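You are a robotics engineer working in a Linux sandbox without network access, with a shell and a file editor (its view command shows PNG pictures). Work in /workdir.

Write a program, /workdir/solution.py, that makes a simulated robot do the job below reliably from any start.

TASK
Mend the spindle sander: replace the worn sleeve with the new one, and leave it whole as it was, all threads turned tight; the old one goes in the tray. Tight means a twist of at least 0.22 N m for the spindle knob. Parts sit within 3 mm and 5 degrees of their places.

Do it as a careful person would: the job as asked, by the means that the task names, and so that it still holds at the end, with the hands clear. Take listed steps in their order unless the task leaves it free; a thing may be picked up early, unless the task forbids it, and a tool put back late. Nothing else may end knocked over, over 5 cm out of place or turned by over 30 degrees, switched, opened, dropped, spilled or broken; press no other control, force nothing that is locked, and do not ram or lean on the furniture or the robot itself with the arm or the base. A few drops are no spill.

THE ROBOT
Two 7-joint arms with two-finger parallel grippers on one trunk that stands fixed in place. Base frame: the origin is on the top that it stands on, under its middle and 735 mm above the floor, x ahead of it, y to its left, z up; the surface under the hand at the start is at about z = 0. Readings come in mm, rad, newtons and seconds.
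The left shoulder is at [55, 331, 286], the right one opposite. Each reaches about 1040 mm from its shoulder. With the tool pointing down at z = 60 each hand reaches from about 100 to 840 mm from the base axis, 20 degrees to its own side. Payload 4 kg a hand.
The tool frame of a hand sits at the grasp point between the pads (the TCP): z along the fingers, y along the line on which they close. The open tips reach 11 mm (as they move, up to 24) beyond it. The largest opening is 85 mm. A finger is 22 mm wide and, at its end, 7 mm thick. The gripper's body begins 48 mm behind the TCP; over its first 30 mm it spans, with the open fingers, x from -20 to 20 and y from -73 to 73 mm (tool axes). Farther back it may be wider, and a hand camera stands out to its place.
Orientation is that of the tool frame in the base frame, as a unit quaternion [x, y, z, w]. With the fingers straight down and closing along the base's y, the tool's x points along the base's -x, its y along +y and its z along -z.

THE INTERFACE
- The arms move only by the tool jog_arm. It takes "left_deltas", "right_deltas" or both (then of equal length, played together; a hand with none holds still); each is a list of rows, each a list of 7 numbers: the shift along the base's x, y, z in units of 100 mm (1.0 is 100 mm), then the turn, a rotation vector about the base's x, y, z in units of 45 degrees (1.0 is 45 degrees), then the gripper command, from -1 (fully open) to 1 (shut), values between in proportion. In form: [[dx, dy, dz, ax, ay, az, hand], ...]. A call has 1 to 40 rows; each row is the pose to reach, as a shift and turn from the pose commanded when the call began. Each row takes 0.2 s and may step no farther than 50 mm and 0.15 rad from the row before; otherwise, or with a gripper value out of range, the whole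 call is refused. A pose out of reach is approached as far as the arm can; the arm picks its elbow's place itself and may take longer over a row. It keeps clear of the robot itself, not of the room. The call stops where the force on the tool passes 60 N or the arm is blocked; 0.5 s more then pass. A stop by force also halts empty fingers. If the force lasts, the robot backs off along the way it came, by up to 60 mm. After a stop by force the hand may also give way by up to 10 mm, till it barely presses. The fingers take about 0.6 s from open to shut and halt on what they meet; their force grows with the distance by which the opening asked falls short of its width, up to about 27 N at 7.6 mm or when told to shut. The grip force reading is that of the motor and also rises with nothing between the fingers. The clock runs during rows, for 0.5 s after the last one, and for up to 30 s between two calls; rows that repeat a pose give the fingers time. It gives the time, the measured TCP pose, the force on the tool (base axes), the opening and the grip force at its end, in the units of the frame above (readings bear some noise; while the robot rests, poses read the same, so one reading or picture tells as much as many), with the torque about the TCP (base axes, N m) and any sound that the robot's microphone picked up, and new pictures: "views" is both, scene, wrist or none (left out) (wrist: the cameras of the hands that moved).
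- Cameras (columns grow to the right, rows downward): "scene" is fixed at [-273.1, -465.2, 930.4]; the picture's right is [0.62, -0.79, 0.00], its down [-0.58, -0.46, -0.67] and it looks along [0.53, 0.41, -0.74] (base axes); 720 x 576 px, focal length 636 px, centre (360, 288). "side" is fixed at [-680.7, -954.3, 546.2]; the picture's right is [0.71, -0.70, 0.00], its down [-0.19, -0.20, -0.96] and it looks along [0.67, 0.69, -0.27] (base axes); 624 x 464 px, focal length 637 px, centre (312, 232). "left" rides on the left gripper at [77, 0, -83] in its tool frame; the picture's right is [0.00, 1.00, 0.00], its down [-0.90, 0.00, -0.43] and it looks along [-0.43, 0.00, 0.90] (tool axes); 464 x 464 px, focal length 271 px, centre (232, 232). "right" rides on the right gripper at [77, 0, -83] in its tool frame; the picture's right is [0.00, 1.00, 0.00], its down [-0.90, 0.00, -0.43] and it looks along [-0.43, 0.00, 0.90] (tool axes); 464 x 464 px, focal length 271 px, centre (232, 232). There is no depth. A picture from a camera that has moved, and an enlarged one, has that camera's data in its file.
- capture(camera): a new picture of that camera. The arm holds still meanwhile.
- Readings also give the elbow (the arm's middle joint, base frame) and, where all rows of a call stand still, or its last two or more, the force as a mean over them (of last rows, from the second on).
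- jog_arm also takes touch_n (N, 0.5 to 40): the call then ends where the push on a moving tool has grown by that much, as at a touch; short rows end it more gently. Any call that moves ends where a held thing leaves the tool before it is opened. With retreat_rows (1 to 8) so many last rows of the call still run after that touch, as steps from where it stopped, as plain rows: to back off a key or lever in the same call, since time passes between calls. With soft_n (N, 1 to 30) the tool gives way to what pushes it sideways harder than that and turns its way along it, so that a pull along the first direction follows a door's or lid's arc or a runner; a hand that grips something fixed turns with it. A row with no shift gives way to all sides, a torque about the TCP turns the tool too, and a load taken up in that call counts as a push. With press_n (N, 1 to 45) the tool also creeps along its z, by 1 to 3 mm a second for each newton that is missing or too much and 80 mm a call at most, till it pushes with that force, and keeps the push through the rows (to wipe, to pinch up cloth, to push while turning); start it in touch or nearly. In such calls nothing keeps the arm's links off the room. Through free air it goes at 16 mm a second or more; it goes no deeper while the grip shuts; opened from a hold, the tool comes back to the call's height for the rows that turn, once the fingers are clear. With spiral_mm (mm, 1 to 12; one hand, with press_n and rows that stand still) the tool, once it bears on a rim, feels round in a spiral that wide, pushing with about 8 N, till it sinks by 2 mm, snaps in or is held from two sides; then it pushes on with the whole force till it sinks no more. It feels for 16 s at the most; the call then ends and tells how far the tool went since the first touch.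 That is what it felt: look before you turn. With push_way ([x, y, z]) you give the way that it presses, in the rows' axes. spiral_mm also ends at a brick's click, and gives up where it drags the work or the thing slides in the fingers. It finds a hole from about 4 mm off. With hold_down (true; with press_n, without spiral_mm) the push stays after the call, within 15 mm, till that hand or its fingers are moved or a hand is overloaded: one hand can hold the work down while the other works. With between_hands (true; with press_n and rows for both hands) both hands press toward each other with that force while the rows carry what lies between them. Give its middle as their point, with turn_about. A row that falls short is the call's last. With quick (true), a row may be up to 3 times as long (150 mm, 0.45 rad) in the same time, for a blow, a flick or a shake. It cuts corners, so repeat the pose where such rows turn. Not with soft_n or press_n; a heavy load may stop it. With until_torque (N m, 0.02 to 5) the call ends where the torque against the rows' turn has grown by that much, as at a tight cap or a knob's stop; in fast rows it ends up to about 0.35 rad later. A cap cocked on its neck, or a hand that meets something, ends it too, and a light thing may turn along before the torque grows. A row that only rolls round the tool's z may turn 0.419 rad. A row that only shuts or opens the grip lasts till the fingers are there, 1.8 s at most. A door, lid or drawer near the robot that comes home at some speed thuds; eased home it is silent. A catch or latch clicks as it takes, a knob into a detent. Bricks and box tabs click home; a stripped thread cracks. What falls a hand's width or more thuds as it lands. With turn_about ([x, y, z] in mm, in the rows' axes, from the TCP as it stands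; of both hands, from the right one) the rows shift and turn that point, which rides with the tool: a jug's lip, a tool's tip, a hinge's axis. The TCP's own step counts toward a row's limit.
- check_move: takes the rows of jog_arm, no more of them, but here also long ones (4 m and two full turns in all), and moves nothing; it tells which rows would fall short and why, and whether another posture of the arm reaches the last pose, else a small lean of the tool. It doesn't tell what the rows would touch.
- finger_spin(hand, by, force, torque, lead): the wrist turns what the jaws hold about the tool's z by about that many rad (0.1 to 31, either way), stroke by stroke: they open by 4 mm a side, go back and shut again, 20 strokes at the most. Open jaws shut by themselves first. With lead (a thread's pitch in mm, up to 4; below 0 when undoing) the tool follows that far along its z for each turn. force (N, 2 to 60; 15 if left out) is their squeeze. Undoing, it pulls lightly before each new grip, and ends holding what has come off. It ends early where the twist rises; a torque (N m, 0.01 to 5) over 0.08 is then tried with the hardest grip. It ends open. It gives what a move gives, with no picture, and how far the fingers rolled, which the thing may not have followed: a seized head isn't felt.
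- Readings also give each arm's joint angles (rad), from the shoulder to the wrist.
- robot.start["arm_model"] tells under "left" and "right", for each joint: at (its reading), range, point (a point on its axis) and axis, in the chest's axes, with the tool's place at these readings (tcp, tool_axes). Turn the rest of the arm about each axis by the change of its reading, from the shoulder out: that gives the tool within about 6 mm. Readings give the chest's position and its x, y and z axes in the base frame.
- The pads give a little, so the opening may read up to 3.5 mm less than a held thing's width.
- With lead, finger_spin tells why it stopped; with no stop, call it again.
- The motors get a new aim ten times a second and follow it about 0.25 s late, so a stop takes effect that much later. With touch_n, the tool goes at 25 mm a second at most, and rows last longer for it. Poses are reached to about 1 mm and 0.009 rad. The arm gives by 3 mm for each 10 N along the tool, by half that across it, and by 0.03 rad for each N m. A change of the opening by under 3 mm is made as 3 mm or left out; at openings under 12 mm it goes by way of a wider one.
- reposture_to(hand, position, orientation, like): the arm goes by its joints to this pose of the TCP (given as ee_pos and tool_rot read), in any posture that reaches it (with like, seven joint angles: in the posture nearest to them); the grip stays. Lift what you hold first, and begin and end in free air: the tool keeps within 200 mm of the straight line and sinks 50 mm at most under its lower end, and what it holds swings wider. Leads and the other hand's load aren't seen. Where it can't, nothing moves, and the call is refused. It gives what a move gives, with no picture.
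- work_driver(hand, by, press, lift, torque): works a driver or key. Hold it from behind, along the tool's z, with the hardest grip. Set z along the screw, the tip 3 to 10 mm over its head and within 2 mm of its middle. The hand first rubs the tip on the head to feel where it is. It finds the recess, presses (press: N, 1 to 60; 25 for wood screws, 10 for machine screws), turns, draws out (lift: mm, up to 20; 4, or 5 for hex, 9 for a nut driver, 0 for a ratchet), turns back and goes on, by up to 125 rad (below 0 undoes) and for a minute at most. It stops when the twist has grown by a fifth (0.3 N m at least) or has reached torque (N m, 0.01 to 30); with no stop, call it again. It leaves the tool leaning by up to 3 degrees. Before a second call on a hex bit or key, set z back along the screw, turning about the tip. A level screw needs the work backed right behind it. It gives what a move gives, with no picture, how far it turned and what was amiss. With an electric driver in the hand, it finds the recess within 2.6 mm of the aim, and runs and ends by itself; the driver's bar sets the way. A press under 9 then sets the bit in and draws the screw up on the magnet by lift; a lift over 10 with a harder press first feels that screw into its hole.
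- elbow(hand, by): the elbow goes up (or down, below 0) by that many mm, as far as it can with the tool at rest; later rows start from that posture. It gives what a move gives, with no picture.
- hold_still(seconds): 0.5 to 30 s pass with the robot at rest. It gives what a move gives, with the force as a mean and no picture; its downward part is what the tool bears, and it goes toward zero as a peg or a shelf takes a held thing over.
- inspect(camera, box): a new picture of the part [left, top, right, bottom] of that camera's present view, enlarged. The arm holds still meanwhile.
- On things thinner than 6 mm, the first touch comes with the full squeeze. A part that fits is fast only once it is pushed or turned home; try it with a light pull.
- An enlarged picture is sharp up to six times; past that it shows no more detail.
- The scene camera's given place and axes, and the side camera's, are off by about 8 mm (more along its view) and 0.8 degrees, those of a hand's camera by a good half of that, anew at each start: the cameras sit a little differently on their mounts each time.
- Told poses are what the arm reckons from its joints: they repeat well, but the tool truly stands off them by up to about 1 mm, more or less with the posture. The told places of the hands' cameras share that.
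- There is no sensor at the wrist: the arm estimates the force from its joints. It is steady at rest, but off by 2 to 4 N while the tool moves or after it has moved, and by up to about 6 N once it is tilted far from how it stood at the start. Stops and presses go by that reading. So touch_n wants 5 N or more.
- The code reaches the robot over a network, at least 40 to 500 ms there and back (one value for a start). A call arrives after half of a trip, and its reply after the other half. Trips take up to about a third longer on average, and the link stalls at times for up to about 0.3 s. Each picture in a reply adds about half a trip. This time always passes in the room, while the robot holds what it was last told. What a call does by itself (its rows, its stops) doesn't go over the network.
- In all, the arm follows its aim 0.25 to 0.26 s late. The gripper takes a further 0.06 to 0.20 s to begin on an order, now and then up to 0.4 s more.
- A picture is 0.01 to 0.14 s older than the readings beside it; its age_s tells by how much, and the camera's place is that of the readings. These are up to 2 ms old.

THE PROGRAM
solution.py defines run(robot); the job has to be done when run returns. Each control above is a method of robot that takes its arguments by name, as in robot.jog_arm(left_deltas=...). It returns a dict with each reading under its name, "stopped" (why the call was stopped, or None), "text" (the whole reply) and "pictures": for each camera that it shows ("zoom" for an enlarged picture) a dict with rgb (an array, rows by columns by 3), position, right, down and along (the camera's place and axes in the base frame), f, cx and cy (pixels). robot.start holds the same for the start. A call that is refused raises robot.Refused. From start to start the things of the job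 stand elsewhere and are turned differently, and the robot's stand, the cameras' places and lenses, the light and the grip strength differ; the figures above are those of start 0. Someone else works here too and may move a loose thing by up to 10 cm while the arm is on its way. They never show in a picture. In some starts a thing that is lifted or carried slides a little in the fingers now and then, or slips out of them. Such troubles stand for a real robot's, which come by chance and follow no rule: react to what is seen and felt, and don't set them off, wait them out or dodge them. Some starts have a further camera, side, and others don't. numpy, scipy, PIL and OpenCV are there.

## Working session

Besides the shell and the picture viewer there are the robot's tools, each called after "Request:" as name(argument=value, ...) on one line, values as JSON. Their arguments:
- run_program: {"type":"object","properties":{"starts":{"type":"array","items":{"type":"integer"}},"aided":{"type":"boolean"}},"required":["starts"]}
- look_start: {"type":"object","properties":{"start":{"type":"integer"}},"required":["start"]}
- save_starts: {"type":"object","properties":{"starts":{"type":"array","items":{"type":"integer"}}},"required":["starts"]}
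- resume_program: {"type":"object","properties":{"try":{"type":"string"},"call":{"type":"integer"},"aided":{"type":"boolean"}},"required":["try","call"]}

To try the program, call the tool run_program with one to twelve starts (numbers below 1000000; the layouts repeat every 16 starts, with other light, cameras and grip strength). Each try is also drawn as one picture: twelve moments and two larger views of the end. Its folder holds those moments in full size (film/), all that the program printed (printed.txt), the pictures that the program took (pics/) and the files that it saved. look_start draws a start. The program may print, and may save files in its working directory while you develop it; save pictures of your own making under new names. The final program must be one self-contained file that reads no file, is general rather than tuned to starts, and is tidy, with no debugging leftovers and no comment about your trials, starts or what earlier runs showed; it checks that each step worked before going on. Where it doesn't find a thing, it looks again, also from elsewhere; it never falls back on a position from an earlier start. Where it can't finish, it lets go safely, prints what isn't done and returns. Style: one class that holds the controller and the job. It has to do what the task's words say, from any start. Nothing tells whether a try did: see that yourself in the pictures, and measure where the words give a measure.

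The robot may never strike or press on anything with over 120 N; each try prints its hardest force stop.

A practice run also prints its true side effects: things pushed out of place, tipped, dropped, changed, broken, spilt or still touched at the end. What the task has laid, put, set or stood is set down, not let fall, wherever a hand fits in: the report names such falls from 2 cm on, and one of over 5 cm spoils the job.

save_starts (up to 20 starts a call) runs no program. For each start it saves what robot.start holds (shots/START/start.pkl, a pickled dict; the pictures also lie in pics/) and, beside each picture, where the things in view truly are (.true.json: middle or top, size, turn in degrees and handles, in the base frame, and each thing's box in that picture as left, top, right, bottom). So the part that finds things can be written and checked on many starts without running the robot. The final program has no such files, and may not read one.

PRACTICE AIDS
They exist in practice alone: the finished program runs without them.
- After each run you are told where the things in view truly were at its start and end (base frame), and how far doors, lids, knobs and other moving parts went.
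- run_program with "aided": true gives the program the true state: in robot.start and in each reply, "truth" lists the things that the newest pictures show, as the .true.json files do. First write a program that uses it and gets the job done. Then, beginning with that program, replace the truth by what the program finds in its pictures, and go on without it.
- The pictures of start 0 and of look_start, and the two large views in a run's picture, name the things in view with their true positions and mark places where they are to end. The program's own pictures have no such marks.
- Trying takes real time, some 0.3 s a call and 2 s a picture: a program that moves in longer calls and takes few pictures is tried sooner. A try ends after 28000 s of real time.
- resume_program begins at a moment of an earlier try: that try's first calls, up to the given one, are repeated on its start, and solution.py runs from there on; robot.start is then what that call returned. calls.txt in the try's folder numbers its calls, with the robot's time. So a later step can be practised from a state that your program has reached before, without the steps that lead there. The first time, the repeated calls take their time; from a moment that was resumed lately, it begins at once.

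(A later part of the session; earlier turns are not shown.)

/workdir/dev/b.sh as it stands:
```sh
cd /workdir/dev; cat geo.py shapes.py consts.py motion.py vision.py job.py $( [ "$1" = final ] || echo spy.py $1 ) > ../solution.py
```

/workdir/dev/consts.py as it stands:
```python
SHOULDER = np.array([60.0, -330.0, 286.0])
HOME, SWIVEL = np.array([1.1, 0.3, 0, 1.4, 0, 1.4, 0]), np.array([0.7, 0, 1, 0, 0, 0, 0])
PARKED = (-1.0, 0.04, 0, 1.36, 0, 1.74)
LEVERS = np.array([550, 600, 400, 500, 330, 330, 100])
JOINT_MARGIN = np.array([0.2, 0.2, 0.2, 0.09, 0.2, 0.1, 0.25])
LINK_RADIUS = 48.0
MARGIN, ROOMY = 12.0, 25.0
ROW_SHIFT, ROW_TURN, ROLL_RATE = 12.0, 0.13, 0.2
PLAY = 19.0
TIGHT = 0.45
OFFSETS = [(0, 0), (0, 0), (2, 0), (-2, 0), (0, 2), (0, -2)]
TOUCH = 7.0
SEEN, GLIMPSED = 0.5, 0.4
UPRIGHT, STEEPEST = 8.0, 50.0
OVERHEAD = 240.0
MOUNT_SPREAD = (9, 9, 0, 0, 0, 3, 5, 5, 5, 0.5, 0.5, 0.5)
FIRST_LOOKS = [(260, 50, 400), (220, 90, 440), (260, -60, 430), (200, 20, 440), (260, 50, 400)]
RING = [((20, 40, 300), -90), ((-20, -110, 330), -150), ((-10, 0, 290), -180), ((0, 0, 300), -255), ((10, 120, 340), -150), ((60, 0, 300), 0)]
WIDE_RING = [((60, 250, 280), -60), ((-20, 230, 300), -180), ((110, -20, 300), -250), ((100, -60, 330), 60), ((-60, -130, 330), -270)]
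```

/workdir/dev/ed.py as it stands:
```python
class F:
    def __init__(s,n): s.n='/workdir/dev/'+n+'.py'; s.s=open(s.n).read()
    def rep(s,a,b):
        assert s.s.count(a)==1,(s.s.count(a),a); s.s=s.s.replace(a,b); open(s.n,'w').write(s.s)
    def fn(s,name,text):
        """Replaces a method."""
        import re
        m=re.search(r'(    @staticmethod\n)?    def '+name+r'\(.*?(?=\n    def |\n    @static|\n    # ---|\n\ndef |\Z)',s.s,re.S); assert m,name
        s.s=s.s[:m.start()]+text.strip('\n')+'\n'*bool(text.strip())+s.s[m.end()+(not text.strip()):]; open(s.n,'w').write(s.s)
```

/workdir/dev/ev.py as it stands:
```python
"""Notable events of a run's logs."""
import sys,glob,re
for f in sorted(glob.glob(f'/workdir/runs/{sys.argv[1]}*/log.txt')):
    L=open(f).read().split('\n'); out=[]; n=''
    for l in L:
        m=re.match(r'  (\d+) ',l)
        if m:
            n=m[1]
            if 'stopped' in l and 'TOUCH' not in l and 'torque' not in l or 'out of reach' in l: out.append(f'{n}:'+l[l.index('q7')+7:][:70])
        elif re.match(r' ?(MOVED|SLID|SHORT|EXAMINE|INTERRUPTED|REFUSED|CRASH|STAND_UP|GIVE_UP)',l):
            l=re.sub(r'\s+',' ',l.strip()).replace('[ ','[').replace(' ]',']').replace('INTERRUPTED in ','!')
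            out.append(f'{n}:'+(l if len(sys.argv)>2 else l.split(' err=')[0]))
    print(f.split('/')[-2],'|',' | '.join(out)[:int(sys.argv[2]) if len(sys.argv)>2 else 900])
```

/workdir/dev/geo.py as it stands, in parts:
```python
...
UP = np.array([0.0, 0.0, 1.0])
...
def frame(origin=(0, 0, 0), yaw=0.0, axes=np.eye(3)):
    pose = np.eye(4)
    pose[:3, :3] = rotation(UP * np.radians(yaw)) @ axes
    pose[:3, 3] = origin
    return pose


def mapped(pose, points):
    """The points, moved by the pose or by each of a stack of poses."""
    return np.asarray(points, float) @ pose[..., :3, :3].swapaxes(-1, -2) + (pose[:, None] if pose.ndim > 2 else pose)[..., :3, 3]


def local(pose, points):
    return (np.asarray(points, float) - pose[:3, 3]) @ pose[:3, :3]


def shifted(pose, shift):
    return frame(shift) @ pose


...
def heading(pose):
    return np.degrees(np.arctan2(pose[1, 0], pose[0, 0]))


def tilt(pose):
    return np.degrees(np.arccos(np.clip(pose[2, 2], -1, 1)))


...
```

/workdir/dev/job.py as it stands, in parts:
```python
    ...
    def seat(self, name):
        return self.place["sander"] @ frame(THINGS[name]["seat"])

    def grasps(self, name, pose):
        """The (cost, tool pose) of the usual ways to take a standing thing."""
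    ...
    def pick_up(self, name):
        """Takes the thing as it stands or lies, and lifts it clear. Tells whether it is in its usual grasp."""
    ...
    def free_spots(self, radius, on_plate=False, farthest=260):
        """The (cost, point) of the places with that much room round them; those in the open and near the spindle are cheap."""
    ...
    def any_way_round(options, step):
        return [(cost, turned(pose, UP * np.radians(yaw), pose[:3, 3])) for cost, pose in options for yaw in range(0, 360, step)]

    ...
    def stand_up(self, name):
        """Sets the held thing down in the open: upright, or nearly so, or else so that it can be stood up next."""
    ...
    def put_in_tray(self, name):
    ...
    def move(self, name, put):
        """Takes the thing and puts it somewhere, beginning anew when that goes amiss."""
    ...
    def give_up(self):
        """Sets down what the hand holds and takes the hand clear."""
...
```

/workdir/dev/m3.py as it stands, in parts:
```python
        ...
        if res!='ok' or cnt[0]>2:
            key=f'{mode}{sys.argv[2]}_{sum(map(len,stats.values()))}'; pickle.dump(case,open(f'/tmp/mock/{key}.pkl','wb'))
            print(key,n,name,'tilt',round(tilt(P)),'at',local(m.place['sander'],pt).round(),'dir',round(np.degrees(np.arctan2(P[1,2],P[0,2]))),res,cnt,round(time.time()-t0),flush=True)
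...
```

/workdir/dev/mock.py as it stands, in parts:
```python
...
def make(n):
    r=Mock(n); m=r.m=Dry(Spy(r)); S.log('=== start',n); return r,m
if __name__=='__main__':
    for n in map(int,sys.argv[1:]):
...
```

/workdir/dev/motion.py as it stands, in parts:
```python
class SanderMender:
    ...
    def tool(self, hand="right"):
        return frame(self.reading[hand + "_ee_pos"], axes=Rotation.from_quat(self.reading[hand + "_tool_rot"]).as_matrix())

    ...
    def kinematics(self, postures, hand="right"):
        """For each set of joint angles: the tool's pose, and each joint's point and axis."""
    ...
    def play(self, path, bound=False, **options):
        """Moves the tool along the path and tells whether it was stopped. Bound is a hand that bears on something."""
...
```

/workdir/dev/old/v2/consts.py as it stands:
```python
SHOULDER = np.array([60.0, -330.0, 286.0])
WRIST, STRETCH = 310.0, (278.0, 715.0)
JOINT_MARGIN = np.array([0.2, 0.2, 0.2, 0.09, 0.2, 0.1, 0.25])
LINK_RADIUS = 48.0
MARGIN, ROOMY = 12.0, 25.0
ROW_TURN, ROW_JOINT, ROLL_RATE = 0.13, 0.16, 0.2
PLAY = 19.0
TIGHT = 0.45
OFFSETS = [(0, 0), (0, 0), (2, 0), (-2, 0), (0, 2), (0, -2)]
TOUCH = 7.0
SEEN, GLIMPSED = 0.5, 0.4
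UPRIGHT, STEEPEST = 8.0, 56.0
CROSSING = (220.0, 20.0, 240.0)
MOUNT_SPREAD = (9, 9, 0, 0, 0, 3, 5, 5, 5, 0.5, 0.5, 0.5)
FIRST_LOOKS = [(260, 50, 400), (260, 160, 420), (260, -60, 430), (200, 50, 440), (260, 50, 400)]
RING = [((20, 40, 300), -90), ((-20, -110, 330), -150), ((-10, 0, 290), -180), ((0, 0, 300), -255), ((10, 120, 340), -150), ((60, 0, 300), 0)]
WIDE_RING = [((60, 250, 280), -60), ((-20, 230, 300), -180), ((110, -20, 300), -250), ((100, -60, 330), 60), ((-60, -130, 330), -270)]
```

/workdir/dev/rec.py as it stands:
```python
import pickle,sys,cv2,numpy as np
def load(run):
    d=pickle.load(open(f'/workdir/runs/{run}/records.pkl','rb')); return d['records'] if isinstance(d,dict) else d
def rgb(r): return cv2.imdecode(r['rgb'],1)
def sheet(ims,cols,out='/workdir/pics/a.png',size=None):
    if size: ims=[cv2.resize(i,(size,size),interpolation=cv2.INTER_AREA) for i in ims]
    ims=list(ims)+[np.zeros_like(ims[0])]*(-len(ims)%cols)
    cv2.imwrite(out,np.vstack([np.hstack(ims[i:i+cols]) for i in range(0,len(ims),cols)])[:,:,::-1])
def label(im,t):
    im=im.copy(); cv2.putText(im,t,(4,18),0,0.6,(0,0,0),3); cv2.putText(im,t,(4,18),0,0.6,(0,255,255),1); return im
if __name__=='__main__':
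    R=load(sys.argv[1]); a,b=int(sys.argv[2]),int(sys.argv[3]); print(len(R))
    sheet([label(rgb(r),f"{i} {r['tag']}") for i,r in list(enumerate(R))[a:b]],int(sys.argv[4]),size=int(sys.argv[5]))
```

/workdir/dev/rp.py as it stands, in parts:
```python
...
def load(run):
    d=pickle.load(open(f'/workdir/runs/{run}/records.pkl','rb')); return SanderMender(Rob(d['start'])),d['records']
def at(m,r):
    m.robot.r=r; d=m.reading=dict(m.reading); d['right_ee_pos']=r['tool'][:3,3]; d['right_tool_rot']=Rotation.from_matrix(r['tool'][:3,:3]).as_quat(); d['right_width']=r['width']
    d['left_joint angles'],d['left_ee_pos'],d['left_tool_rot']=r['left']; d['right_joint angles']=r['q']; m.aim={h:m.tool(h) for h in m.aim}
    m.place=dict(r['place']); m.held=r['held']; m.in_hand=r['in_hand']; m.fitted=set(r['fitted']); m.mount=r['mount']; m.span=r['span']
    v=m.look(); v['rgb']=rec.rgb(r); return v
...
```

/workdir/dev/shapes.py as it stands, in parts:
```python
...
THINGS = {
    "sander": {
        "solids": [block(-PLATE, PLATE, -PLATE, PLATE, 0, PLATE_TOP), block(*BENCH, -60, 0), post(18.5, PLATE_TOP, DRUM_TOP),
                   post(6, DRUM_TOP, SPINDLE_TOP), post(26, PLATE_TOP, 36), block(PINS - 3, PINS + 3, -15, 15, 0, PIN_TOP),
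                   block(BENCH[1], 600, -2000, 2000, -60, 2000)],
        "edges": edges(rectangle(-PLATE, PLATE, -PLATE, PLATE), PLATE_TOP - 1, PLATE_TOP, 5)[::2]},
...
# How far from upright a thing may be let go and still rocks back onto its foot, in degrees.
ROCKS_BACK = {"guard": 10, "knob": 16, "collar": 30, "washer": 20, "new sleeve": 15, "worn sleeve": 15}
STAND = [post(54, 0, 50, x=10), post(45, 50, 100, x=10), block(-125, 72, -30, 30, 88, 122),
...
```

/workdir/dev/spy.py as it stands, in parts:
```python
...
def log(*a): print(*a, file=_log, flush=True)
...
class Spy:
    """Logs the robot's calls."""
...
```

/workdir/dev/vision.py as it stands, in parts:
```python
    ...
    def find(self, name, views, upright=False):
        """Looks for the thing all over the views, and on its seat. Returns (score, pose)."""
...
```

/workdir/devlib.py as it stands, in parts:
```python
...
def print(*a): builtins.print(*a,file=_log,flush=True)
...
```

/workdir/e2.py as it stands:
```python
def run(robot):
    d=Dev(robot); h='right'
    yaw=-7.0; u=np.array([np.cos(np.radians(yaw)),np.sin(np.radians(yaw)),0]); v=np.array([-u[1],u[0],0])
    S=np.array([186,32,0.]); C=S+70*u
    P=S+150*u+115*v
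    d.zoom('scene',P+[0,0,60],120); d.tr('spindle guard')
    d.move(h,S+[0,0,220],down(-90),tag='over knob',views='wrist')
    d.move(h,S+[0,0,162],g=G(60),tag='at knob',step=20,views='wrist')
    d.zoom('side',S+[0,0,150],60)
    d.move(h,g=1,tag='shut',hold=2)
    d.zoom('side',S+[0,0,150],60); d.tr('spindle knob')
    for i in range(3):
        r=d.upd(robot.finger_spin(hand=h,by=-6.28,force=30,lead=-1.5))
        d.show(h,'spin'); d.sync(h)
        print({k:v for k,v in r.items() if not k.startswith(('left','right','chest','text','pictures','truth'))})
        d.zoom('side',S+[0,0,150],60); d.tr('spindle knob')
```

```bash
cd /workdir/dev; sed -i 's/m.aim={h:m.tool(h) for h in m.aim}/m.aim=m.tool()/' rp.py; python rec.py 035_start44 47 53 3 400; grep -n -E "^  (21[01]|21[3-9]|220) " ../runs/035_start44/log.txt | cut -c1-260
```

```text
67
252:  211 rep0 t=420 p=[340.2  69.3 115. ] y=-51 l=0 F=[1 0 0] w=0.0 el=[ 207 -132  627] q7=1.3 dq=0.20 dt=2.7 cpu=0.8 off=0.08 stopped (right hand): the held thing left the tool; the commanded pose is now the measured one
256:  213 jog4 t=423 p=[339.1  68.3 159.3] y=-51 l=0 F=[ 1 -1  0] w=65.2 el=[ 195 -151  642] q7=1.3 
259:  215 rep0 t=433 p=[241.1  75.2  93.9] y=150 l=0 F=[ 0 -1  0] w=65.2 el=[ 158 -119  637] q7=-1.7 dq=2.93 dt=10.1 cpu=0.3 off=0.01
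262:  217 jog13 t=437 p=[241.   75.3 240.2] y=150 l=0 F=[1 1 0] w=65.2 el=[ 127 -189  677] q7=-1.7 
263:  218 rep0 t=443 p=[332.7  56.9 240. ] y=-120 l=0 F=[1 0 0] w=65.2 el=[ 174 -188  665] q7=0.1 dq=1.74 dt=6.1 cpu=0.2 off=0.05
265:  220 rep0 t=449 p=[240.   74.9  94. ] y=150 l=0 F=[ 0  0 -1] w=65.2 el=[ 158 -119  637] q7=-1.7 dq=1.73 dt=6.6 cpu=0.4 off=0.02
```

View /workdir/pics/a.png

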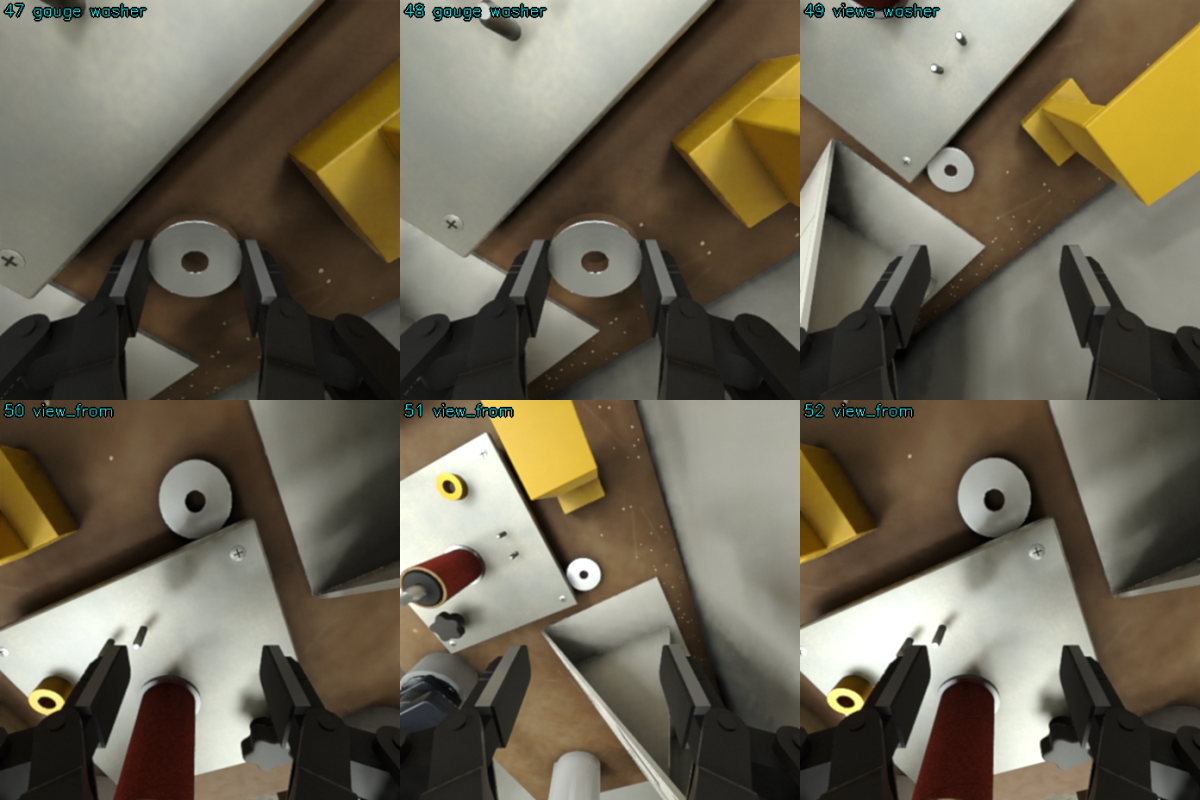

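```bash
cd /workdir; grep -l -E "left the (fingers|tool)" runs/*/log.txt runs/*/printed.txt 2>/dev/null | while read f; do echo "$f: $(grep -m2 -E 'left the fingers' $f | tr '\n' ';' | cut -c1-150)"; done; ls runs | tr '\n' ' '
```

```text
runs/018_start20/log.txt: INTERRUPTED in recover the new sleeve left the fingers;    raise InterruptedError(f"the {name} left the fingers");
runs/018_start22/log.txt: INTERRUPTED in fit the collar left the fingers;
runs/018_start25/log.txt: INTERRUPTED in set_aside the washer left the fingers;
runs/018_start30/log.txt: INTERRUPTED in fit the guard left the fingers;
runs/035_start44/log.txt: INTERRUPTED in fit the washer left the fingers;
002_start0 003_start0 004_start0 005_start0 006_start0 007_start0 008_start0 008_start1 008_start10 008_start11 008_start2 008_start3 008_start4 008_start5 008_start6 008_start7 008_start8 008_start9 010_start0 011_start0 012_start0 013_start0 014_start0 015_start0 015_start2 015_start3 016_start0 017_start0 018_start20 018_start21 018_start22 018_start23 018_start24 018_start25 018_start26 018_start27 018_start28 018_start29 018_start30 018_start33 019_start25 020_start25 021_start21 022_start25 023_start21 024_start21 025_start25 027_start20 027_start21 027_start23 027_start28 027_start29 027_start33 028_start21 029_start40 029_start41 029_start42 029_start43 029_start44 029_start45 032_start2003 032_start43 032_start44 033_start40 034_start40 035_start2003 035_start43 035_start44 035_start46 
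```

```bash
cd /workdir; grep -E "MOVED" runs/*/log.txt | sed 's/runs\///; s/\/log.txt//' | cut -c1-110 | head -40
```

```text
027_start20: MOVED new sleeve #33 0.11 off=inf 
027_start23: MOVED new sleeve #39 0.40 off=inf 
027_start23: MOVED knob #88 0.05 off=inf 
027_start28: MOVED washer #45 0.08 off=inf 
029_start40: MOVED new sleeve #38 0.15 off=inf 
```

```bash
cd /workdir/dev; export OMP_NUM_THREADS=1 OPENBLAS_NUM_THREADS=1; python mock.py 0 1 2 3 4 5 6 7 2>&1 | cut -c1-230 > /tmp/a.txt & python mock.py 8 9 10 11 12 13 14 15 2>&1 | cut -c1-230 > /tmp/b.txt; wait; cat /tmp/a.txt /tmp/b.txt
```

```text
0 ok 6 575 s cpu 14 elb u -213.0 44.0 g0 25 short 0 top 168 L [ 65 347 706] {gu: [165, -30, -97], kn: [-60, 60], co: [45, 75], wa: [-90, 150], wo: [54, 235]}
1 ok 6 570 s cpu 15 elb u -213.0 70.0 g0 25 short 0 top 196 L [ 65 347 706] {gu: [-90, 165, -7], kn: [-60, 60], co: [45, 75], wa: [165, 120], wo: [54, 235]}
2 ok 6 560 s cpu 13 elb u -201.0 58.0 g0 25 short 0 top 170 L [ 65 347 706] {gu: [165, 30, -97], kn: [-60, -60], co: [45, 75], wa: [-15, -165], wo: [54, 235]}
3 ok 6 563 s cpu 9 elb u -201.0 58.0 g0 25 short 0 top 173 L [ 65 347 706] {gu: [165, 30, -97], kn: [-60, -60], co: [30, -75], wa: [0, -150], wo: [54, 235]}
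4 ok 6 584 s cpu 8 elb u -213.0 44.0 g0 25 short 0 top 165 L [ 65 347 706] {gu: [165, -30, -97], kn: [-60, 60], co: [45, 75], wa: [-90, 150], wo: [54, 235]}
5 ok 6 577 s cpu 8 elb u -216.0 44.0 g0 25 short 0 top 165 L [ 65 347 706] {gu: [165, -30, -96], kn: [-60, 60], co: [45, 75], wa: [-90, 150], wo: [58, 235]}
6 ok 6 582 s cpu 18 elb u -201.0 84.0 g0 25 short 0 top 288 L [ 65 347 706] {gu: [165, 30, -97], kn: [-60, -60], co: [45, 75], wa: [180, 195], wo: [54, 235]}
7 ok 6 554 s cpu 16 elb u -231.0 78.0 g0 25 short 0 top 171 L [ 65 347 706] {gu: [-30, -165, -6], kn: [-60, 60], co: [30, 75], wa: [165, -45], wo: [58, 235]}
8 ok 6 579 s cpu 12 elb u -216.0 44.0 g0 25 short 0 top 166 L [ 65 347 706] {gu: [165, 30, -96], kn: [-60, 60], co: [45, 75], wa: [-90, 150], wo: [58, 235]}
9 ok 6 564 s cpu 11 elb u -201.0 58.0 g0 25 short 0 top 165 L [ 65 347 706] {gu: [165, 30, -97], kn: [-60, -60], co: [30, -75], wa: [-30, -180], wo: [54, 235]}
10 ok 6 569 s cpu 17 elb u -228.0 108.0 g0 25 short 0 top 174 L [ 65 347 706] {gu: [165, 30, -97], kn: [-60, 60], co: [45, 75], wa: [-15, -150], wo: [54, 235]}
11 ok 6 557 s cpu 18 elb u -201.0 58.0 g0 25 short 0 top 170 L [ 65 347 706] {gu: [165, 30, -97], kn: [-60, -60], co: [30, -75], wa: [0, -150], wo: [54, 235]}
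12 ok 6 565 s cpu 13 elb u -201.0 77.0 g0 25 short 0 top 171 L [ 65 347 706] {gu: [165, -30, -97], kn: [-60, -60], co: [45, 75], wa: [165, 135], wo: [54, 235]}
13 ok 6 579 s cpu 16 elb u -214.0 44.0 g0 25 short 0 top 168 L [ 65 347 707] {gu: [165, -30, -97], kn: [-60, 60], co: [45, 75], wa: [-90, 150], wo: [54, 235]}
14 ok 6 588 s cpu 18 elb u -213.0 113.0 g0 25 short 0 top 194 L [ 65 347 706] {gu: [165, 30, -97], kn: [-60, 60], co: [45, 75], wa: [-90, 150], wo: [54, 235]}
15 ok 6 574 s cpu 19 elb u -202.0 58.0 g0 25 short 0 top 194 L [ 64 347 706] {gu: [165, 30, -97], kn: [-60, -60], co: [30, -75], wa: [-15, -165], wo: [54, 235]}
```

```bash
cd /workdir/dev; export OMP_NUM_THREADS=1 OPENBLAS_NUM_THREADS=1; cat > /tmp/e.py <<'EOF'
import sys; sys.path.insert(0,'/workdir/dev')
from ed import F
v=F('vision')
v.rep('''    def find(self, name, views, upright=False):
        """Looks for the thing all over the views, and on its seat. Returns (score, pose)."""''','''    def find(self, name, views, upright=False, guess=None):
        """Looks for the thing all over the views, on its seat, and round a guessed pose. Returns (score, pose)."""''')
v.rep('''        seeds = [shifted(rest, spot - UP * lift) for spot in spots for rest in rests]
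''','''        seeds = [shifted(rest, spot - UP * lift) for spot in spots for rest in rests]
        if guess is not None:
            points = mapped(guess, thing["edges"][:, 0])
            seeds = [guess] + [shifted(rest, (points.min(0) + points.max(0) * (1, 1, 0)) / (2, 2, 1)) for rest in rests] + seeds
''')
v.rep('''            score, pose = self.find(name, views, upright=name == "tray")
            if score < GLIMPSED:''','''            score, pose = self.find(name, views, name == "tray", pose)
            if score < GLIMPSED:''')
c=F('consts')
c.rep('[(0, 0, 55), (0, 0, 85)]','[(0, 0, 55), (0, 0, 85), (0, 0, 112)]')
j=F('job')
j.fn('waiting_places','''
    def waiting_places(self, name):
        """The (cost, pose) of places where the thing can wait out of the way."""
        guard, options = name == "guard", []
        busy = [self.place[other][:3, 3] for other in ("new sleeve", "tray") if other in self.place]
        for cost, spot in self.free_spots(THINGS[name]["radius"], name in ("knob", "collar")):
            for yaw in (0, -45, -90, -135) if guard else [0]:
                pose = frame(spot, heading(self.place["sander"]) + yaw)
                ends = mapped(pose, [(0, 0, 0), (-66 * guard, 0, 0)])
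                near = np.linalg.norm((ends[:, None] - [self.place["sander"][:3, 3], *busy])[..., :2], axis=-1).min(0)
                wanted = [115 * guard] + [175 if guard else 115] * len(busy)
                options.append((cost + 0.6 * abs(yaw) + np.maximum(wanted - near, 0).sum(), pose))
        options = sorted(options, key=lambda option: option[0])
        return options[:300] if guard else self.any_way_round(options[:40], 45)
''')
j.rep('''        for _ in range(5):
            if self.pick_up(name) or name == "worn sleeve":
                return
            self.stand_up(name)
        raise InterruptedError(f"the {name} can't be stood up")''','''        for _ in range(5):
            if self.pick_up(name) or name == "worn sleeve":
                return
            self.stand_up(name)
        raise RuntimeError(f"the {name} can't be stood up")''')
EOF
python /tmp/e.py; sh b.sh; python mock.py 0 1 2 3 4 5 6 7 2>&1 | cut -c1-230 > /tmp/a.txt & python mock.py 8 9 10 11 12 13 14 15 2>&1 | cut -c1-230 > /tmp/b.txt; wait; cat /tmp/a.txt /tmp/b.txt | sed 's/L \[.*\] {/{/'
cat > /tmp/t.py <<'EOF'
import sys; sys.path.insert(0,'/workdir/dev')
from rp import *
m,R=load('035_start44')
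g=None
for i in (49,50,51,52):
    v=at(m,R[i]); s,p=m.find('washer',[v],False,g); print(i,s,p[:3,3]); g=p
EOF
python /tmp/t.py
```

```text
0 ok 6 575 s cpu 14 elb u -213.0 44.0 g0 25 short 0 top 168 {gu: [165, -30, -97], kn: [-60, 60], co: [45, 75], wa: [-90, 150], wo: [54, 235]}
1 ok 6 570 s cpu 12 elb u -213.0 70.0 g0 25 short 0 top 196 {gu: [-90, 165, -7], kn: [-60, 60], co: [45, 75], wa: [165, 120], wo: [54, 235]}
2 ok 6 560 s cpu 16 elb u -201.0 58.0 g0 25 short 0 top 170 {gu: [165, 30, -97], kn: [-60, -60], co: [45, 75], wa: [-15, -165], wo: [54, 235]}
3 ok 6 563 s cpu 15 elb u -201.0 58.0 g0 25 short 0 top 173 {gu: [165, 30, -97], kn: [-60, -60], co: [30, -75], wa: [0, -150], wo: [54, 235]}
4 ok 6 584 s cpu 9 elb u -213.0 44.0 g0 25 short 0 top 165 {gu: [165, -30, -97], kn: [-60, 60], co: [45, 75], wa: [-90, 150], wo: [54, 235]}
5 ok 6 577 s cpu 9 elb u -216.0 44.0 g0 25 short 0 top 165 {gu: [165, -30, -96], kn: [-60, 60], co: [45, 75], wa: [-90, 150], wo: [58, 235]}
6 ok 6 582 s cpu 11 elb u -201.0 84.0 g0 25 short 0 top 288 {gu: [165, 30, -97], kn: [-60, -60], co: [45, 75], wa: [180, 195], wo: [54, 235]}
7 ok 6 554 s cpu 9 elb u -231.0 78.0 g0 25 short 0 top 171 {gu: [-30, -165, -6], kn: [-60, 60], co: [30, 75], wa: [165, -45], wo: [58, 235]}
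8 ok 6 579 s cpu 11 elb u -216.0 44.0 g0 25 short 0 top 166 {gu: [165, 30, -96], kn: [-60, 60], co: [45, 75], wa: [-90, 150], wo: [58, 235]}
9 ok 6 564 s cpu 10 elb u -201.0 58.0 g0 25 short 0 top 165 {gu: [165, 30, -97], kn: [-60, -60], co: [30, -75], wa: [-30, -180], wo: [54, 235]}
10 ok 6 569 s cpu 10 elb u -228.0 108.0 g0 25 short 0 top 174 {gu: [165, 30, -97], kn: [-60, 60], co: [45, 75], wa: [-15, -150], wo: [54, 235]}
11 ok 6 557 s cpu 10 elb u -201.0 58.0 g0 25 short 0 top 170 {gu: [165, 30, -97], kn: [-60, -60], co: [30, -75], wa: [0, -150], wo: [54, 235]}
12 ok 6 565 s cpu 11 elb u -201.0 77.0 g0 25 short 0 top 171 {gu: [165, -30, -97], kn: [-60, -60], co: [45, 75], wa: [165, 135], wo: [54, 235]}
13 ok 6 579 s cpu 11 elb u -214.0 44.0 g0 25 short 0 top 168 {gu: [165, -30, -97], kn: [-60, 60], co: [45, 75], wa: [-90, 150], wo: [54, 235]}
14 ok 6 588 s cpu 11 elb u -213.0 113.0 g0 25 short 0 top 194 {gu: [165, 30, -97], kn: [-60, 60], co: [45, 75], wa: [-90, 150], wo: [54, 235]}
15 ok 6 574 s cpu 12 elb u -202.0 58.0 g0 25 short 0 top 194 {gu: [165, 30, -97], kn: [-60, -60], co: [30, -75], wa: [-15, -165], wo: [54, 235]}
49 0.7226237650459619 [301.63  40.49   0.  ]
50 0.7528028778100552 [301.82  40.7    0.  ]
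51 0.6907461512336354 [300.88  40.06   0.  ]
52 0.7436594710004292 [301.91  40.4    0.  ]Traceback (most recent call last):
  File "/tmp/e.py", line 17, in <module>
    c.rep('[(0, 0, 55), (0, 0, 85)]','[(0, 0, 55), (0, 0, 85), (0, 0, 112)]')
    ~~~~~^^^^^^^^^^^^^^^^^^^^^^^^^^^^^^^^^^^^^^^^^^^^^^^^^^^^^^^^^^^^^^^^^^^^
  File "/workdir/dev/ed.py", line 4, in rep
    assert s.s.count(a)==1,(s.s.count(a),a); s.s=s.s.replace(a,b); open(s.n,'w').write(s.s)
           ^^^^^^^^^^^^^^^
AssertionError: (0, '[(0, 0, 55), (0, 0, 85)]')
```

```bash
cd /workdir/dev; export OMP_NUM_THREADS=1 OPENBLAS_NUM_THREADS=1; grep -c SITES shapes.py consts.py; python - <<'EOF'
s=open('/tmp/e.py').read(); i=s.index("c=F('consts')")
open('/tmp/e2.py','w').write("import sys; sys.path.insert(0,'/workdir/dev')\nfrom ed import F\n"+s[i:].replace("F('consts')","F('shapes' if 'SITES' in open('/workdir/dev/shapes.py').read() else 'consts')").replace("c.rep('[(0, 0, 55), (0, 0, 85)]','[(0, 0, 55), (0, 0, 85), (0, 0, 112)]')","c.rep('(0, 0, 85)])','(0, 0, 85), (0, 0, 112)])')"))
EOF
python /tmp/e2.py && sh b.sh && (python mock.py 0 1 2 3 4 5 6 7 2>&1 | cut -c1-230 > /tmp/a.txt & python mock.py 8 9 10 11 12 13 14 15 2>&1 | cut -c1-230 > /tmp/b.txt; wait; cat /tmp/a.txt /tmp/b.txt | sed 's/L \[.*\] {/{/')
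```

```text
shapes.py:1
consts.py:0
0 ok 6 576 s cpu 8 elb u -213.0 49.0 g0 25 short 0 top 168 {gu: [165, 60, -7], kn: [-60, 60], co: [45, -75], wa: [-90, 150], wo: [54, 235]}
1 ok 6 570 s cpu 9 elb u -213.0 70.0 g0 25 short 0 top 196 {gu: [-90, 165, -7], kn: [-60, 60], co: [45, 75], wa: [165, 120], wo: [54, 235]}
2 ok 6 567 s cpu 10 elb u -201.0 71.0 g0 25 short 0 top 194 {gu: [165, 60, -7], kn: [-60, -60], co: [30, -75], wa: [150, -45], wo: [54, 235]}
3 ok 6 561 s cpu 9 elb u -201.0 59.0 g0 25 short 0 top 173 {gu: [165, 60, -7], kn: [-60, -60], co: [30, -75], wa: [0, -150], wo: [54, 235]}
4 ok 6 584 s cpu 8 elb u -213.0 49.0 g0 25 short 0 top 165 {gu: [165, 60, -7], kn: [-60, 60], co: [45, -75], wa: [-90, 150], wo: [54, 235]}
5 ok 6 577 s cpu 8 elb u -216.0 46.0 g0 25 short 0 top 165 {gu: [165, 60, -6], kn: [-60, 60], co: [45, -75], wa: [-90, 150], wo: [58, 235]}
6 ok 6 576 s cpu 9 elb u -201.0 87.0 g0 25 short 0 top 339 {gu: [165, 60, -7], kn: [-60, -60], co: [15, -75], wa: [180, -30], wo: [54, 235]}
7 ok 6 554 s cpu 9 elb u -231.0 78.0 g0 25 short 0 top 171 {gu: [-30, -165, -6], kn: [-60, 60], co: [30, 75], wa: [165, -45], wo: [58, 235]}
8 ok 6 580 s cpu 9 elb u -216.0 46.0 g0 25 short 0 top 166 {gu: [165, 60, -6], kn: [-60, 60], co: [45, -75], wa: [-90, 150], wo: [58, 235]}
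9 ok 6 564 s cpu 13 elb u -201.0 71.0 g0 25 short 0 top 174 {gu: [165, 60, -7], kn: [-60, -60], co: [30, -75], wa: [150, -45], wo: [54, 235]}
10 ok 6 567 s cpu 11 elb u -228.0 72.0 g0 25 short 0 top 194 {gu: [165, 60, -7], kn: [-60, 60], co: [45, -75], wa: [150, -45], wo: [54, 235]}
11 ok 6 559 s cpu 9 elb u -201.0 59.0 g0 25 short 0 top 170 {gu: [165, 60, -7], kn: [-60, -60], co: [30, -75], wa: [0, -150], wo: [54, 235]}
12 ok 6 567 s cpu 12 elb u -201.0 71.0 g0 25 short 0 top 194 {gu: [165, 60, -7], kn: [-60, -60], co: [30, -75], wa: [150, -45], wo: [54, 235]}
13 ok 6 579 s cpu 9 elb u -214.0 49.0 g0 25 short 0 top 168 {gu: [165, 60, -7], kn: [-60, 60], co: [45, -75], wa: [-90, 150], wo: [54, 235]}
14 ok 6 586 s cpu 10 elb u -213.0 49.0 g0 25 short 0 top 179 {gu: [165, 60, -7], kn: [-60, 60], co: [45, -75], wa: [-90, 150], wo: [54, 235]}
15 ok 6 577 s cpu 11 elb u -202.0 59.0 g0 25 short 0 top 194 {gu: [165, 60, -7], kn: [-60, -60], co: [30, -75], wa: [-15, -165], wo: [54, 235]}
```

```bash
cd /workdir/dev; export OMP_NUM_THREADS=1 OPENBLAS_NUM_THREADS=1; (timeout 550 python m3.py m 1 10 guard washer collar > /tmp/a.txt 2>&1 &  timeout 550 python m3.py f 1 3 guard > /tmp/b.txt 2>&1; wait); cat /tmp/a.txt; echo; cat /tmp/b.txt
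```

```text
m1_11 3 guard tilt 0 at [209.  92.   0.] dir 0 the guard can't be stood up [5] 10
m1_13 10 washer tilt 0 at [215. -91.   0.] dir 0 the hand has no way to the washer [0] 1
m1_14 10 washer tilt 0 at [197.  -2.   0.] dir 0 the hand has no way to the washer [0] 1
m1_17 10 guard tilt 0 at [210.  26.   0.] dir 0 the guard can't be stood up [5] 11
m1_41 1 guard tilt 0 at [-162.  179.    0.] dir 0 the hand has no way to the guard [0] 2
m1_42 1 guard tilt 0 at [-164.  172.    0.] dir 0 the hand has no way to the guard [0] 2
m1_43 6 washer tilt 0 at [220.  -4.   0.] dir 0 the hand has no way to the washer [0] 1
m1_44 6 washer tilt 0 at [177. -80.   0.] dir 0 the hand has no way to the washer [0] 1
m1_47 6 guard tilt 0 at [220.  22.   0.] dir 0 the guard can't be stood up [5] 9
m1_48 6 guard tilt 0 at [216.   4.   0.] dir 0 the guard can't be stood up [5] 10
washer 16 of 20 rounds [ 5 11] cpu 2.0
collar 20 of 20 rounds [19  1] cpu 0.0
guard 14 of 20 rounds [10  4] cpu 3.0

f1_1 7 guard tilt 90 at [ -73. -165.    0.] dir -23 the hand has no way to the guard [0] 2
f1_3 6 guard tilt 100 at [202.  29.   0.] dir -106 the hand has no way to the guard [0] 1
f1_4 6 guard tilt 90 at [132.  17.   0.] dir 82 the hand has no way to the guard [0] 1
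f1_5 12 guard tilt 64 at [136.  92.   0.] dir 121 odd grasp [1] 4
f1_6 12 guard tilt 100 at [167.  33.   0.] dir 75 the guard can't be stood up [5] 35
guard 1 of 6 rounds [0 1] cpu 7.0
```

```bash
cd /workdir/dev; export OMP_NUM_THREADS=1 OPENBLAS_NUM_THREADS=1; cat > m6.py <<'EOF'
"""Replays a failing mock case: m6.py KEY"""
from mock import *
import copy
def case(key):
    n,name,s=pickle.load(open(f'/tmp/mock/{key}.pkl','rb')); r,m=make(n); m.unseen=[]
    m.place,m.fitted,m.aim,m.opening,m.span,m.reading,r.r,r.cmd,m.real=copy.deepcopy(s); m.held=None
    return r,m,name
def show(m,p): q=np.linalg.inv(m.place['sander'])@p; return f"{q[:3,3].round()} tilt {tilt(q):.0f} head {heading(q):.0f} z {q[:3,2].round(2)}"
if __name__=='__main__':
  for key in sys.argv[1:]:
    r,m,name=case(key); print('==',key,name,show(m,m.real[name]),{k[:2]:local(m.place['sander'],v[:3,3])[:2].round().tolist() for k,v in m.place.items() if k not in m.fitted})
    lg=m.let_go; co=m.close_on
    def let_go(t): print('  put',show(m,t),'lean',round(180-tilt(m.aim))); return lg(t)
    def close_on(n): print('  grip',m.span,local(m.place[n],m.aim[:3,3]).round(),'z',(m.aim[:3,2]@m.place[n][:3,:3]).round(2),'lean',round(180-tilt(m.aim))); return co(n)
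    m.let_go=let_go; m.close_on=close_on; t0=time.time()
    try: m.move(name,lambda n: m.put_in_tray(n) if n=='worn sleeve' else None); print('  ok',round(time.time()-t0))
    except RuntimeError as e: print('  FAIL',e,round(time.time()-t0))
EOF
python m6.py m1_11 m1_13 m1_14 m1_44 m1_41 f1_6 f1_5
```

```text
== m1_11 guard [209.  92.   0.] tilt 0 head -0 z [0. 0. 1.] {'sa': [0.0, 0.0], 'le': [148.0, -338.0], 'tr': [54.0, 235.0], 'wo': [54.0, 235.0]}
  grip 50 [ -2.   0. 116.] z [ 0.5 -0.  -0.9] lean 27
  put [ -26. -272.    0.] tilt 0 head -83 z [0. 0. 1.] lean 27
  grip 50 [ -2.   0. 117.] z [ 0.3 -0.  -0.9] lean 18
  put [ -26. -272.    0.] tilt 0 head -83 z [0. 0. 1.] lean 18
  grip 50 [ -2.   0. 117.] z [ 0.3 -0.  -0.9] lean 18
  put [ -26. -272.    0.] tilt 0 head -83 z [0. 0. 1.] lean 18
  grip 50 [ -2.   0. 117.] z [ 0.3 -0.  -0.9] lean 18
  put [ -26. -272.    0.] tilt 0 head -83 z [0. 0. 1.] lean 18
  grip 50 [ -2.   0. 117.] z [ 0.3 -0.  -0.9] lean 18
  put [ -26. -272.    0.] tilt 0 head -83 z [0. 0. 1.] lean 18
  FAIL the guard can't be stood up 9
== m1_13 washer [215. -91.   0.] tilt 0 head -90 z [0. 0. 1.] {'sa': [0.0, 0.0], 'le': [148.0, -338.0], 'tr': [54.0, 235.0], 'gu': [165.0, 60.0], 'kn': [-60.0, 60.0], 'co': [45.0, -75.0], 'wo': [54.0, 235.0]}
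  FAIL the hand has no way to the washer 1
== m1_14 washer [197.  -2.   0.] tilt 0 head -90 z [0. 0. 1.] {'sa': [0.0, 0.0], 'le': [148.0, -338.0], 'tr': [54.0, 235.0], 'gu': [165.0, 60.0], 'kn': [-60.0, 60.0], 'co': [45.0, -75.0], 'wo': [54.0, 235.0]}
  FAIL the hand has no way to the washer 1
== m1_44 washer [177. -80.   0.] tilt 0 head 90 z [0. 0. 1.] {'sa': [0.0, 0.0], 'le': [138.0, -328.0], 'tr': [54.0, 235.0], 'gu': [165.0, 60.0], 'kn': [-60.0, -60.0], 'co': [15.0, -75.0], 'wo': [54.0, 235.0]}
  FAIL the hand has no way to the washer 1
== m1_41 guard [-162.  179.    0.] tilt 0 head -0 z [0. 0. 1.] {'sa': [0.0, 0.0], 'le': [107.0, -337.0], 'tr': [54.0, 235.0], 'wo': [54.0, 235.0]}
  FAIL the hand has no way to the guard 2
== f1_6 guard [156. -40.  31.] tilt 100 head -98 z [ 0.1  1.  -0.2] {'sa': [0.0, 0.0], 'le': [136.0, -337.0], 'tr': [54.0, 235.0], 'wo': [54.0, 235.0]}
  grip 50 [-5. -0. 56.] z [ 1.  -0.  -0.1] lean 18
  put [-104. -312.   31.] tilt 100 head -128 z [ 0.6  0.8 -0.2] lean 18
  grip 50 [-4. -0. 57.] z [ 0.9 -0.  -0.4] lean 36
  put [-102.  471.   31.] tilt 100 head 112 z [ 0.4 -0.9 -0.2] lean 36
  grip 50 [-4. -0. 57.] z [ 0.9 -0.  -0.4] lean 36
  put [ 85. 476.  31.] tilt 100 head 82 z [-0.1 -1.  -0.2] lean 36
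  grip 50 [-4. -0. 57.] z [ 0.9 -0.  -0.4] lean 36
  put [ 85. 476.  31.] tilt 100 head 82 z [-0.1 -1.  -0.2] lean 36
  grip 50 [-4.  0. 57.] z [ 0.9 -0.  -0.4] lean 36
  put [ 85. 476.  31.] tilt 100 head 82 z [-0.1 -1.  -0.2] lean 36
  FAIL the guard can't be stood up 21
== f1_5 guard [183.  32.  24.] tilt 64 head -52 z [-0.6  0.7  0.4] {'sa': [0.0, 0.0], 'le': [136.0, -337.0], 'tr': [54.0, 235.0], 'ne': [-32.0, -243.0]}
  grip 50 [  4.   0. 115.] z [-0.7  0.  -0.7] lean 18
  ok 3
```

```bash
cd /workdir/dev; export OMP_NUM_THREADS=1 OPENBLAS_NUM_THREADS=1; cat > /tmp/e.py <<'EOF'
import sys; sys.path.insert(0,'/workdir/dev')
from ed import F
j=F('job')
j.rep('self.grasps(name, frame(yaw=heading(rest)))[:24:6]','self.grasps(name, frame(rest[:3, 3] * (1, 1, 0), heading(rest)))[:24:6]')
EOF
python /tmp/e.py; cat > drop.py <<'EOF'

# practice harness: each carry loses its load once, at a random place on the way
class Dropper(Logged):
    armed = False
    def swing(s, path, hand='right'):
        if s.armed and s.held and sys._getframe(2).f_code.co_name == 'carry_over':
            s.armed = False; path = np.array(path); length = np.r_[0, np.cumsum(np.abs(np.diff(path, axis=0)) @ LEVERS)]
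            at = lambda d: np.array([np.interp(d, length, path[:, j]) for j in range(7)])
            d = s.rng.uniform(0.1, 0.95) * length[-1]
            super().swing([p for p, l in zip(path, length) if l < d] + [at(d)])
            ahead = s.kinematics([at(d + 40)])[0][0][:3, 3] - s.kinematics([at(d)])[0][0][:3, 3]
            log(' DROP', s.held, local(s.place['sander'], (s.tool() @ s.in_hand)[:3, 3]))
            held, s.held, s.opening = s.held, None, s.span + 8
            s.play([shifted(s.aim, ahead * k / 3) for k in (1, 2, 3, 3, 3)])
            s.held = held; s.last_seen[held] = (s.tool() @ s.in_hand)[:3, 3]; s.held = None
            raise InterruptedError('dropped on purpose')
        super().swing(path, hand)
    def move(s, name, put):
        s.armed = s.rng.random() < CHANCE; t0 = s.reading['time']
        try: super().move(name, put); log('RESULT', name, put.__name__, 'ok', round(s.reading['time'] - t0))
        except RuntimeError as e:
            log('RESULT', name, put.__name__, 'FAILED', e)
            if put.__name__ in ('fit', 'screw_on') or name in s.fitted: raise
            s.give_up()
CHANCE = 1.0
def run(robot):
    m = Dropper(Spy(robot)); m.records = []; m.rng = np.random.default_rng(int(abs(robot.start['right_ee_pos'][0]) * 10))
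    try: m.run(); log('END')
    except Exception as e: log(traceback.format_exc()); log('CRASH', repr(e))
    pickle.dump(dict(records=m.records, start={k: v for k, v in robot.start.items() if k != 'truth'}), open('records.pkl', 'wb'))
EOF
sed -i 's/STAND_UP|GIVE_UP/STAND_UP|GIVE_UP|DROP|RESULT.*FAILED/' ev.py; sh b.sh; python m6.py m1_11 m1_17 m1_47
```

```text
== m1_11 guard [209.  92.   0.] tilt 0 head -0 z [0. 0. 1.] {'sa': [0.0, 0.0], 'le': [148.0, -338.0], 'tr': [54.0, 235.0], 'wo': [54.0, 235.0]}
  grip 50 [ -2.   0. 116.] z [ 0.5 -0.  -0.9] lean 27
  put [  -1. -253.    0.] tilt 0 head -23 z [0. 0. 1.] lean 27
  grip 50 [ -0.   0. 118.] z [-0. -0. -1.] lean 0
  ok 6
== m1_17 guard [210.  26.   0.] tilt 0 head -0 z [0. 0. 1.] {'sa': [0.0, 0.0], 'le': [148.0, -338.0], 'tr': [54.0, 235.0], 'wo': [54.0, 235.0]}
  grip 50 [ -2.   0. 116.] z [ 0.5 -0.  -0.9] lean 27
  put [  -1. -208.    0.] tilt 0 head -23 z [0. 0. 1.] lean 27
  grip 50 [  0.   0. 118.] z [-0. -0. -1.] lean 0
  ok 3
== m1_47 guard [220.  22.   0.] tilt 0 head -0 z [0. 0. 1.] {'sa': [0.0, 0.0], 'le': [138.0, -328.0], 'tr': [54.0, 235.0], 'wo': [54.0, 235.0]}
  grip 50 [ -2.  -0. 116.] z [ 0.5 -0.  -0.9] lean 27
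  put [ -16. -253.    0.] tilt 0 head -23 z [0. 0. 1.] lean 27
  grip 50 [ -0.   0. 118.] z [-0. -0. -1.] lean 0
  ok 4
```

```bash
cd /workdir/dev; export OMP_NUM_THREADS=1 OPENBLAS_NUM_THREADS=1; sed -i 's/UPRIGHT, STEEPEST = 8.0, 50.0/UPRIGHT, STEEPEST = 8.0, 72.0/' consts.py shapes.py; sed -i 's/ROCKS_BACK = {"guard": 10/ROCKS_BACK = {"guard": 14/' consts.py shapes.py; sh b.sh; grep -n "STEEPEST =" ../solution.py;  (timeout 500 python m3.py f 1 10 guard > /tmp/a.txt 2>&1 &  timeout 500 python m3.py f 2 6 "new sleeve" "worn sleeve" knob collar > /tmp/b.txt 2>&1; wait); cat /tmp/a.txt; echo; cat /tmp/b.txt
```

```text
301:UPRIGHT, STEEPEST = 8.0, 72.0
f1_1 15 guard tilt 90 at [185.  68.   0.] dir -146 the guard can't be stood up [5] 29
f1_3 3 guard tilt 90 at [72. 31. 32.] dir -64 the hand has no way to the guard [0] 1
f1_5 10 guard tilt 64 at [71. -7. 32.] dir 88 odd grasp [1] 3
f1_6 10 guard tilt 90 at [190.  22.   0.] dir 83 the hand has no way to the guard [0] 1
f1_7 0 guard tilt 64 at [164.  26.   0.] dir 101 the guard can't be stood up [5] 32
f1_8 0 guard tilt 90 at [132. 126.   0.] dir 164 the guard can't be stood up [5] 34
f1_9 13 guard tilt 90 at [181.  48.   0.] dir 152 the guard can't be stood up [5] 40
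f1_10 13 guard tilt 90 at [96. 27. 32.] dir -25 the guard can't be stood up [5] 29
f1_11 4 guard tilt 90 at [187. -24.   0.] dir -73 the hand has no way to the guard [0] 1
f1_12 4 guard tilt 90 at [137.  42.   0.] dir 59 odd grasp [1] 3
f1_14 1 guard tilt 90 at [ 2. 97. 32.] dir 19 the guard can't be stood up [5] 28
f1_15 6 guard tilt 90 at [120.  94.   0.] dir 106 odd grasp [1] 5
f1_17 9 guard tilt 90 at [52. 10. 32.] dir 98 the hand has no way to the guard [0] 2
f1_19 14 guard tilt 64 at [166. 105.   0.] dir 90 the guard can't be stood up [5] 29
f1_20 14 guard tilt 90 at [18.  0. 32.] dir 68 the hand has no way to the guard [0] 2
guard 5 of 20 rounds [0 2 3] cpu 15.0

f2_1 6 knob tilt 90 at [-19. -46.  32.] dir 128 the hand has no way to the knob [0] 1
f2_4 6 new sleeve tilt 90 at [ -41. -156.    0.] dir 53 ok [3] 19
f2_5 6 collar tilt 90 at [ 28. -33.  32.] dir -158 the hand has no way to the collar [0] 1
f2_12 13 knob tilt 54 at [45. 33. 32.] dir -56 the hand has no way to the knob [0] 2
```

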